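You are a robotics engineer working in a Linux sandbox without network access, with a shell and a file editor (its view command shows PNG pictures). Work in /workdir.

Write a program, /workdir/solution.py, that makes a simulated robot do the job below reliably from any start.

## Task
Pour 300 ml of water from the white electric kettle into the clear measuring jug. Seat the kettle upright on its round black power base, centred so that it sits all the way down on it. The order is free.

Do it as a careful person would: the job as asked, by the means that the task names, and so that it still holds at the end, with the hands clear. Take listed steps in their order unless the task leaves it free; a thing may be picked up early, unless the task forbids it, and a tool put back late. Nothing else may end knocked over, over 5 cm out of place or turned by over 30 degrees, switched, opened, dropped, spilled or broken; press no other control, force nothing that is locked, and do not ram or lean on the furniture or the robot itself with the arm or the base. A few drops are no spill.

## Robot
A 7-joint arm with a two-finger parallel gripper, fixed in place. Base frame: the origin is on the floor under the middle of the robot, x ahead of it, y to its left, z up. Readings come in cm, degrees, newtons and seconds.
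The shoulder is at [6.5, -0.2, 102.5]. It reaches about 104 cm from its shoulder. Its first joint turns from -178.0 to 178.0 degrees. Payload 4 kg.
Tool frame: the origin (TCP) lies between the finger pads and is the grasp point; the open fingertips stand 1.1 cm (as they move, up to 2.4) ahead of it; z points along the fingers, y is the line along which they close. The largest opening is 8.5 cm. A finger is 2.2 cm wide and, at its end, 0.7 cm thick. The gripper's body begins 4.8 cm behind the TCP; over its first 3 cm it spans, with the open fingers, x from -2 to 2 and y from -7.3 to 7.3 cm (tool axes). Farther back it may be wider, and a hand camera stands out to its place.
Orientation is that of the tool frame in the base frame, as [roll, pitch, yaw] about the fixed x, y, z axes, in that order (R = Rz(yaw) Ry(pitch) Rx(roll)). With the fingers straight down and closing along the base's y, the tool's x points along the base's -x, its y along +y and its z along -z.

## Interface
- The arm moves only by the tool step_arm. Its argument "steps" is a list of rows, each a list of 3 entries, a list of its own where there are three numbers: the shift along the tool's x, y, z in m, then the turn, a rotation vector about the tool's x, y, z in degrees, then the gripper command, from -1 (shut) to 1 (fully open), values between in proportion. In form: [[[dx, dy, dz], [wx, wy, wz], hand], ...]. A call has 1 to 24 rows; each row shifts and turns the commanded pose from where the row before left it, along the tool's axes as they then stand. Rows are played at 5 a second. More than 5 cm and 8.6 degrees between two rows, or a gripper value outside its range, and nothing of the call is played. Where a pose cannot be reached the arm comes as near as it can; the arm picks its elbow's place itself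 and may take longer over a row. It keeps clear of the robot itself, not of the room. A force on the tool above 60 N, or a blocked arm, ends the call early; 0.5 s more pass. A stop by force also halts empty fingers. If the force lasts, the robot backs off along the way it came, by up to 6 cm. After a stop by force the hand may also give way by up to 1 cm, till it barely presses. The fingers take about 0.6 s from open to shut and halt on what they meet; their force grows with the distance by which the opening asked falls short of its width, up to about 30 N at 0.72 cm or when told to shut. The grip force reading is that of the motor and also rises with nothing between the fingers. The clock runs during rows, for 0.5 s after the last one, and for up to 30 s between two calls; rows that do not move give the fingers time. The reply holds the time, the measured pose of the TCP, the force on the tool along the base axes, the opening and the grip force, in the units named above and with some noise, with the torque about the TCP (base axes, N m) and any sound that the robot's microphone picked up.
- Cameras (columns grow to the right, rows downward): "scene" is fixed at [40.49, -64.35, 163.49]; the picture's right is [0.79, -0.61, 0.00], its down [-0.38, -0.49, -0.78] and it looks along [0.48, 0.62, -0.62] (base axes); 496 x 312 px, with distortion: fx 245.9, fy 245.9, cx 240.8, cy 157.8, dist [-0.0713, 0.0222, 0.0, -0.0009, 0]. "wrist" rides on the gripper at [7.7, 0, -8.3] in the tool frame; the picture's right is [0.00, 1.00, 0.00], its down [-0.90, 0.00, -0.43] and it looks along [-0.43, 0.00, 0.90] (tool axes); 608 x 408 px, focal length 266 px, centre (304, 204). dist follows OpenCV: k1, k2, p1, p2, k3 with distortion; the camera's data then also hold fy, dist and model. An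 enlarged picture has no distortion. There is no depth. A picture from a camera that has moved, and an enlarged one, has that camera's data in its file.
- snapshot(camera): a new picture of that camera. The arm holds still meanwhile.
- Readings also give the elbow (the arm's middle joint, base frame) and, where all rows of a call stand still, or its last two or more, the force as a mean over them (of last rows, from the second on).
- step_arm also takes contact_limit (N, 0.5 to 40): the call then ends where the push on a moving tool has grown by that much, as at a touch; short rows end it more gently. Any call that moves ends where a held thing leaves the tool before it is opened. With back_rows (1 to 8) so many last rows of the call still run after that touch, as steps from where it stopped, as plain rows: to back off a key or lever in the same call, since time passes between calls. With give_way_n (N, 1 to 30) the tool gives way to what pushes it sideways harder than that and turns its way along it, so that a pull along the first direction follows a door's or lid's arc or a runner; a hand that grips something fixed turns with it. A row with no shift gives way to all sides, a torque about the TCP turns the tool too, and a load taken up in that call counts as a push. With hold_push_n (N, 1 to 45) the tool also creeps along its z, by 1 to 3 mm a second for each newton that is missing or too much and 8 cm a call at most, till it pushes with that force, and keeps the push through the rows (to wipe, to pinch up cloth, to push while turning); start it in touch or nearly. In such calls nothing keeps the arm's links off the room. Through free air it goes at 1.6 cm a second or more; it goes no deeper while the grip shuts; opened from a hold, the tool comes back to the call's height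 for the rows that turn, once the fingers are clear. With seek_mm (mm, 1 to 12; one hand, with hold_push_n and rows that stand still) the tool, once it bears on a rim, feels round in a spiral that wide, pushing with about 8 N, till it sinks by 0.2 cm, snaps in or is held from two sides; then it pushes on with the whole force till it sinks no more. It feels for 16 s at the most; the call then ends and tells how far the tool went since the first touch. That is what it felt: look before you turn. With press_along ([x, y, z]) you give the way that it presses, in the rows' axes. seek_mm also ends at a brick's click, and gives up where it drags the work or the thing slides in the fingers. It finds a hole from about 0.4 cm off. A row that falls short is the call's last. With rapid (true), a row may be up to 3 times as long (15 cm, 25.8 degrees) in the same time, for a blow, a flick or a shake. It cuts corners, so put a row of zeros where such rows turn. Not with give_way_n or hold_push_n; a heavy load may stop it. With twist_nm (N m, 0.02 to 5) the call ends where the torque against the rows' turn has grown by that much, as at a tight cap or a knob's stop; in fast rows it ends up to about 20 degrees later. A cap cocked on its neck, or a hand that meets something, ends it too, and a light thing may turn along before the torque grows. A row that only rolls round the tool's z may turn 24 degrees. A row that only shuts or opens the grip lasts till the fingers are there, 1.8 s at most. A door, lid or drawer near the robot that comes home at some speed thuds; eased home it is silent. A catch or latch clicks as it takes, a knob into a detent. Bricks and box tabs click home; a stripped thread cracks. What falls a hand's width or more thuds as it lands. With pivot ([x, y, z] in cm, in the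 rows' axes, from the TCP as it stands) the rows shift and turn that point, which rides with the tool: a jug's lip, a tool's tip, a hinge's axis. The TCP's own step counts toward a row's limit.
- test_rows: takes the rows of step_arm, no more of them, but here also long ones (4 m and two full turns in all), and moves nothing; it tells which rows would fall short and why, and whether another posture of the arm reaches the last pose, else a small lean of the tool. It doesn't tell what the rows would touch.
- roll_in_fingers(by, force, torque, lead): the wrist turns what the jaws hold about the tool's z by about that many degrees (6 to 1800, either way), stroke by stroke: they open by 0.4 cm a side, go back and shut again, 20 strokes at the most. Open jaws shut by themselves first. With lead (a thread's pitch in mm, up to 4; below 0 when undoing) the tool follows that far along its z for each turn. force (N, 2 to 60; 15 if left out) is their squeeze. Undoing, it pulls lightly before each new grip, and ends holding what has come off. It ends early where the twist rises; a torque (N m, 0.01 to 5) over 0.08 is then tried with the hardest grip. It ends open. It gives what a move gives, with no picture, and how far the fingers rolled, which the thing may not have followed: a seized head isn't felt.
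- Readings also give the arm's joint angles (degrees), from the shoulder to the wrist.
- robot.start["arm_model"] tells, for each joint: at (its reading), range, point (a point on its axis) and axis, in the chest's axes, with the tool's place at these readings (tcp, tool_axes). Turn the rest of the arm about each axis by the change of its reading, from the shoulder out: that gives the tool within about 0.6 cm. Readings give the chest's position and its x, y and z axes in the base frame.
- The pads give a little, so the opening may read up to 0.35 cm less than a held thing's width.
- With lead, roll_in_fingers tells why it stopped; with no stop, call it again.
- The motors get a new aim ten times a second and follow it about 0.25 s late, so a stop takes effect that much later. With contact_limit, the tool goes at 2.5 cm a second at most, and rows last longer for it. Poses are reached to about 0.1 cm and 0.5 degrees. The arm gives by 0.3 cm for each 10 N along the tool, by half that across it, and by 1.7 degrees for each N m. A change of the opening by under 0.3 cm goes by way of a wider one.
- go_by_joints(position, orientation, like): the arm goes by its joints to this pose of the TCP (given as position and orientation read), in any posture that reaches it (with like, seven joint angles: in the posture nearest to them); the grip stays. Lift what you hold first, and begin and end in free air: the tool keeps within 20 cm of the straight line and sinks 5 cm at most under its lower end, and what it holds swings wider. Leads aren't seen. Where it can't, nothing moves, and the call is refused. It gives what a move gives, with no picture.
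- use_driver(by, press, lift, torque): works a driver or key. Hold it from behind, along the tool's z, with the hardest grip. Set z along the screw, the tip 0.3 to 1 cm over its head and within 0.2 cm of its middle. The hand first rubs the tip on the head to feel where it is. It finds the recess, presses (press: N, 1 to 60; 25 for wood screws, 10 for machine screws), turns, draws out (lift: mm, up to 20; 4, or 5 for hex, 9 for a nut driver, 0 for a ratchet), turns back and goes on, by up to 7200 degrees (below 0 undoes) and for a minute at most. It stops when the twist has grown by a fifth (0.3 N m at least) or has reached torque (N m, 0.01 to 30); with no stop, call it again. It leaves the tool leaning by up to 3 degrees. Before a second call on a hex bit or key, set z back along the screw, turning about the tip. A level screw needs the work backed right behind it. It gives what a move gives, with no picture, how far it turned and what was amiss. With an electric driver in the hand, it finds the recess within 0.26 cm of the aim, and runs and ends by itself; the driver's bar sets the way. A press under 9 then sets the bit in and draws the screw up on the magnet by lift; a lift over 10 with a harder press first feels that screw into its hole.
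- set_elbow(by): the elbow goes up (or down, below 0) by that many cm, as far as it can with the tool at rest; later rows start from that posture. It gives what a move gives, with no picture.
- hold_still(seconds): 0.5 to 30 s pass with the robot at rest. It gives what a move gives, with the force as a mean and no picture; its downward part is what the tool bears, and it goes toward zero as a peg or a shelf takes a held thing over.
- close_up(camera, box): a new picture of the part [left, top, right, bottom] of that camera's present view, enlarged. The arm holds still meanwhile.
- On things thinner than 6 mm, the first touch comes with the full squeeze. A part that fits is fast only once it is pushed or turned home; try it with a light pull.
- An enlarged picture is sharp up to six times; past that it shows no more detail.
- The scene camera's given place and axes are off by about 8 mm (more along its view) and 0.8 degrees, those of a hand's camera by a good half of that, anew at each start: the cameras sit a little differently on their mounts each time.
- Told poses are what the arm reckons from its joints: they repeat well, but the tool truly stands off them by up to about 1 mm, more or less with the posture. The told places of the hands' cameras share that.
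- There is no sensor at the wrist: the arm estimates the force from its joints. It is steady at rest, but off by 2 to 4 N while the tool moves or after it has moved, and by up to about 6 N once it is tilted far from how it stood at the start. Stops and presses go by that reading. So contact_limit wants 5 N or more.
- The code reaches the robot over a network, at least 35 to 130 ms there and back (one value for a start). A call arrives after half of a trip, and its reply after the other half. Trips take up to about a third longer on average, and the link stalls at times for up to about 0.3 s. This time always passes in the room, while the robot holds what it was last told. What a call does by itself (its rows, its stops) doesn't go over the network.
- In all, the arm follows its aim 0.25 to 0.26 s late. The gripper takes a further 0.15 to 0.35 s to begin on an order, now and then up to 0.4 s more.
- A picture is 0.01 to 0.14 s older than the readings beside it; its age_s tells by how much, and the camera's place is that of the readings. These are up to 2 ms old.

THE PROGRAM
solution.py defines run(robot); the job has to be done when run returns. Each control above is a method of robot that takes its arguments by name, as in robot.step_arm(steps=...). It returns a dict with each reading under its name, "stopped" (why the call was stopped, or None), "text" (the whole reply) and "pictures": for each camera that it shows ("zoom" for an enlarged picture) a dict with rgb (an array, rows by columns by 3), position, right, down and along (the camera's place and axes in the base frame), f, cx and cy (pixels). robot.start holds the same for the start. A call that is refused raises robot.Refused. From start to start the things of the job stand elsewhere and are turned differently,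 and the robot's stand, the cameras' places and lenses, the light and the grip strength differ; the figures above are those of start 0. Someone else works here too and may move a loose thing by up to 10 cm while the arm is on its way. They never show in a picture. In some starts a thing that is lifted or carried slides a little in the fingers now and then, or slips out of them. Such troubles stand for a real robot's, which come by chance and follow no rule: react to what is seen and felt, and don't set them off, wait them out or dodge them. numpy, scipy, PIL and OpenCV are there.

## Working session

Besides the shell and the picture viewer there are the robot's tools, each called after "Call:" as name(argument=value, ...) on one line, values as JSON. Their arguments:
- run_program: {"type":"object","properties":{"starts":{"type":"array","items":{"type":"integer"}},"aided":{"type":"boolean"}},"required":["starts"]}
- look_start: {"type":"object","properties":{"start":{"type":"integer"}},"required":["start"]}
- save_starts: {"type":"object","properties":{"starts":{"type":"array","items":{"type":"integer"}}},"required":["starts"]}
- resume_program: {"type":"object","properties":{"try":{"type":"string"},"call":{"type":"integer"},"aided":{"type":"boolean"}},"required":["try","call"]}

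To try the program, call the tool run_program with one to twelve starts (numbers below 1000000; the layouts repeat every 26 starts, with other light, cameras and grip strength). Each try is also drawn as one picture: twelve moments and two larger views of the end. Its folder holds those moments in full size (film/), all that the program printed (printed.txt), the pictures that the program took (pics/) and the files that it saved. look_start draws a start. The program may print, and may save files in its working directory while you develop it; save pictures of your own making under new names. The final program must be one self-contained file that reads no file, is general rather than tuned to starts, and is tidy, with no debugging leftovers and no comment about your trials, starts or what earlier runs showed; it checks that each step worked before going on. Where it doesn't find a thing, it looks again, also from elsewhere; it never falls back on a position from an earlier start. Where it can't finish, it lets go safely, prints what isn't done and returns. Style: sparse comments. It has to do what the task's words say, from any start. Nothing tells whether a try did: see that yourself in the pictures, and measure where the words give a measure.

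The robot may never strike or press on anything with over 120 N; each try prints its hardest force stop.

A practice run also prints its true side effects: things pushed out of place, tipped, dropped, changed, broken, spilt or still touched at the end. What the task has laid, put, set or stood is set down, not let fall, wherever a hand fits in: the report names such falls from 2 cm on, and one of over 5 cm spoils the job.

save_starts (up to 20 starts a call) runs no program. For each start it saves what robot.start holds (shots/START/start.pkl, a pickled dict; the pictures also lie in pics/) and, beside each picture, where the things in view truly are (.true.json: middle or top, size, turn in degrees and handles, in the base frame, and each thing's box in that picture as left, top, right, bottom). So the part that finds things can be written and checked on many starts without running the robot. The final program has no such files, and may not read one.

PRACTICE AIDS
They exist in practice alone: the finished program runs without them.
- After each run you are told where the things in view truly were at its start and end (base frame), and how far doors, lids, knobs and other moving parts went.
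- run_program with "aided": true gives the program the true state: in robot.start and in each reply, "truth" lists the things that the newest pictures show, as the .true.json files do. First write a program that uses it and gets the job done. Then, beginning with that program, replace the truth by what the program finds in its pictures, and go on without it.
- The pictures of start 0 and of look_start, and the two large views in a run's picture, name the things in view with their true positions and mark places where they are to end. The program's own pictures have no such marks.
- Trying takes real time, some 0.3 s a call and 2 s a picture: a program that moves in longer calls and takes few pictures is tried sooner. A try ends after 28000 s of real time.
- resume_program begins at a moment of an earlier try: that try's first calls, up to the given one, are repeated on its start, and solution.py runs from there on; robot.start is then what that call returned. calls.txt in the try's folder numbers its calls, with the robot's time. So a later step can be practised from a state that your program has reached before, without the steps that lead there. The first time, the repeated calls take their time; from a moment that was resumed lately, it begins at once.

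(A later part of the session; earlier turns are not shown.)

View /workdir/pics/m.png

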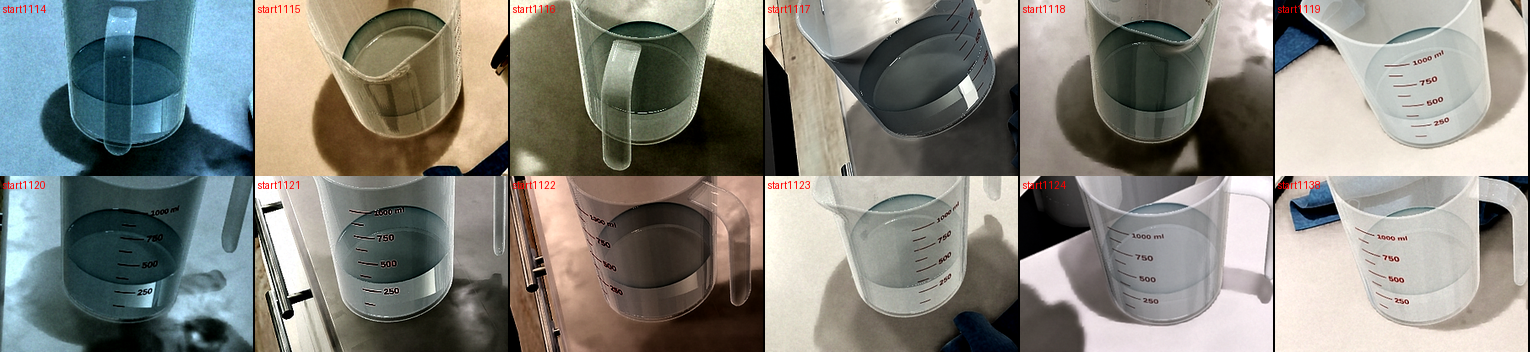

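View /workdir/runs/058_start1138/film.png

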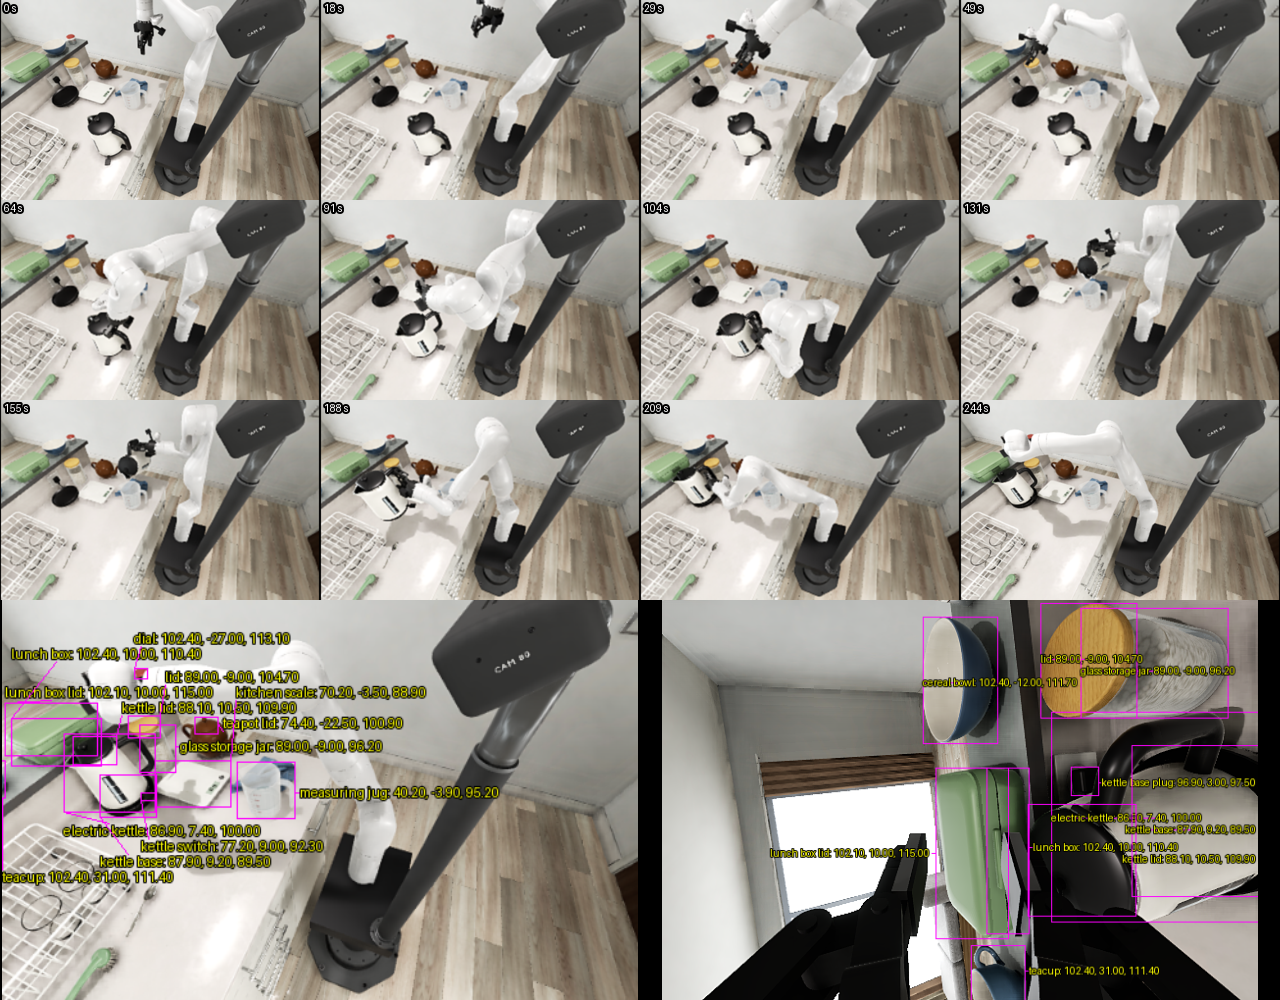

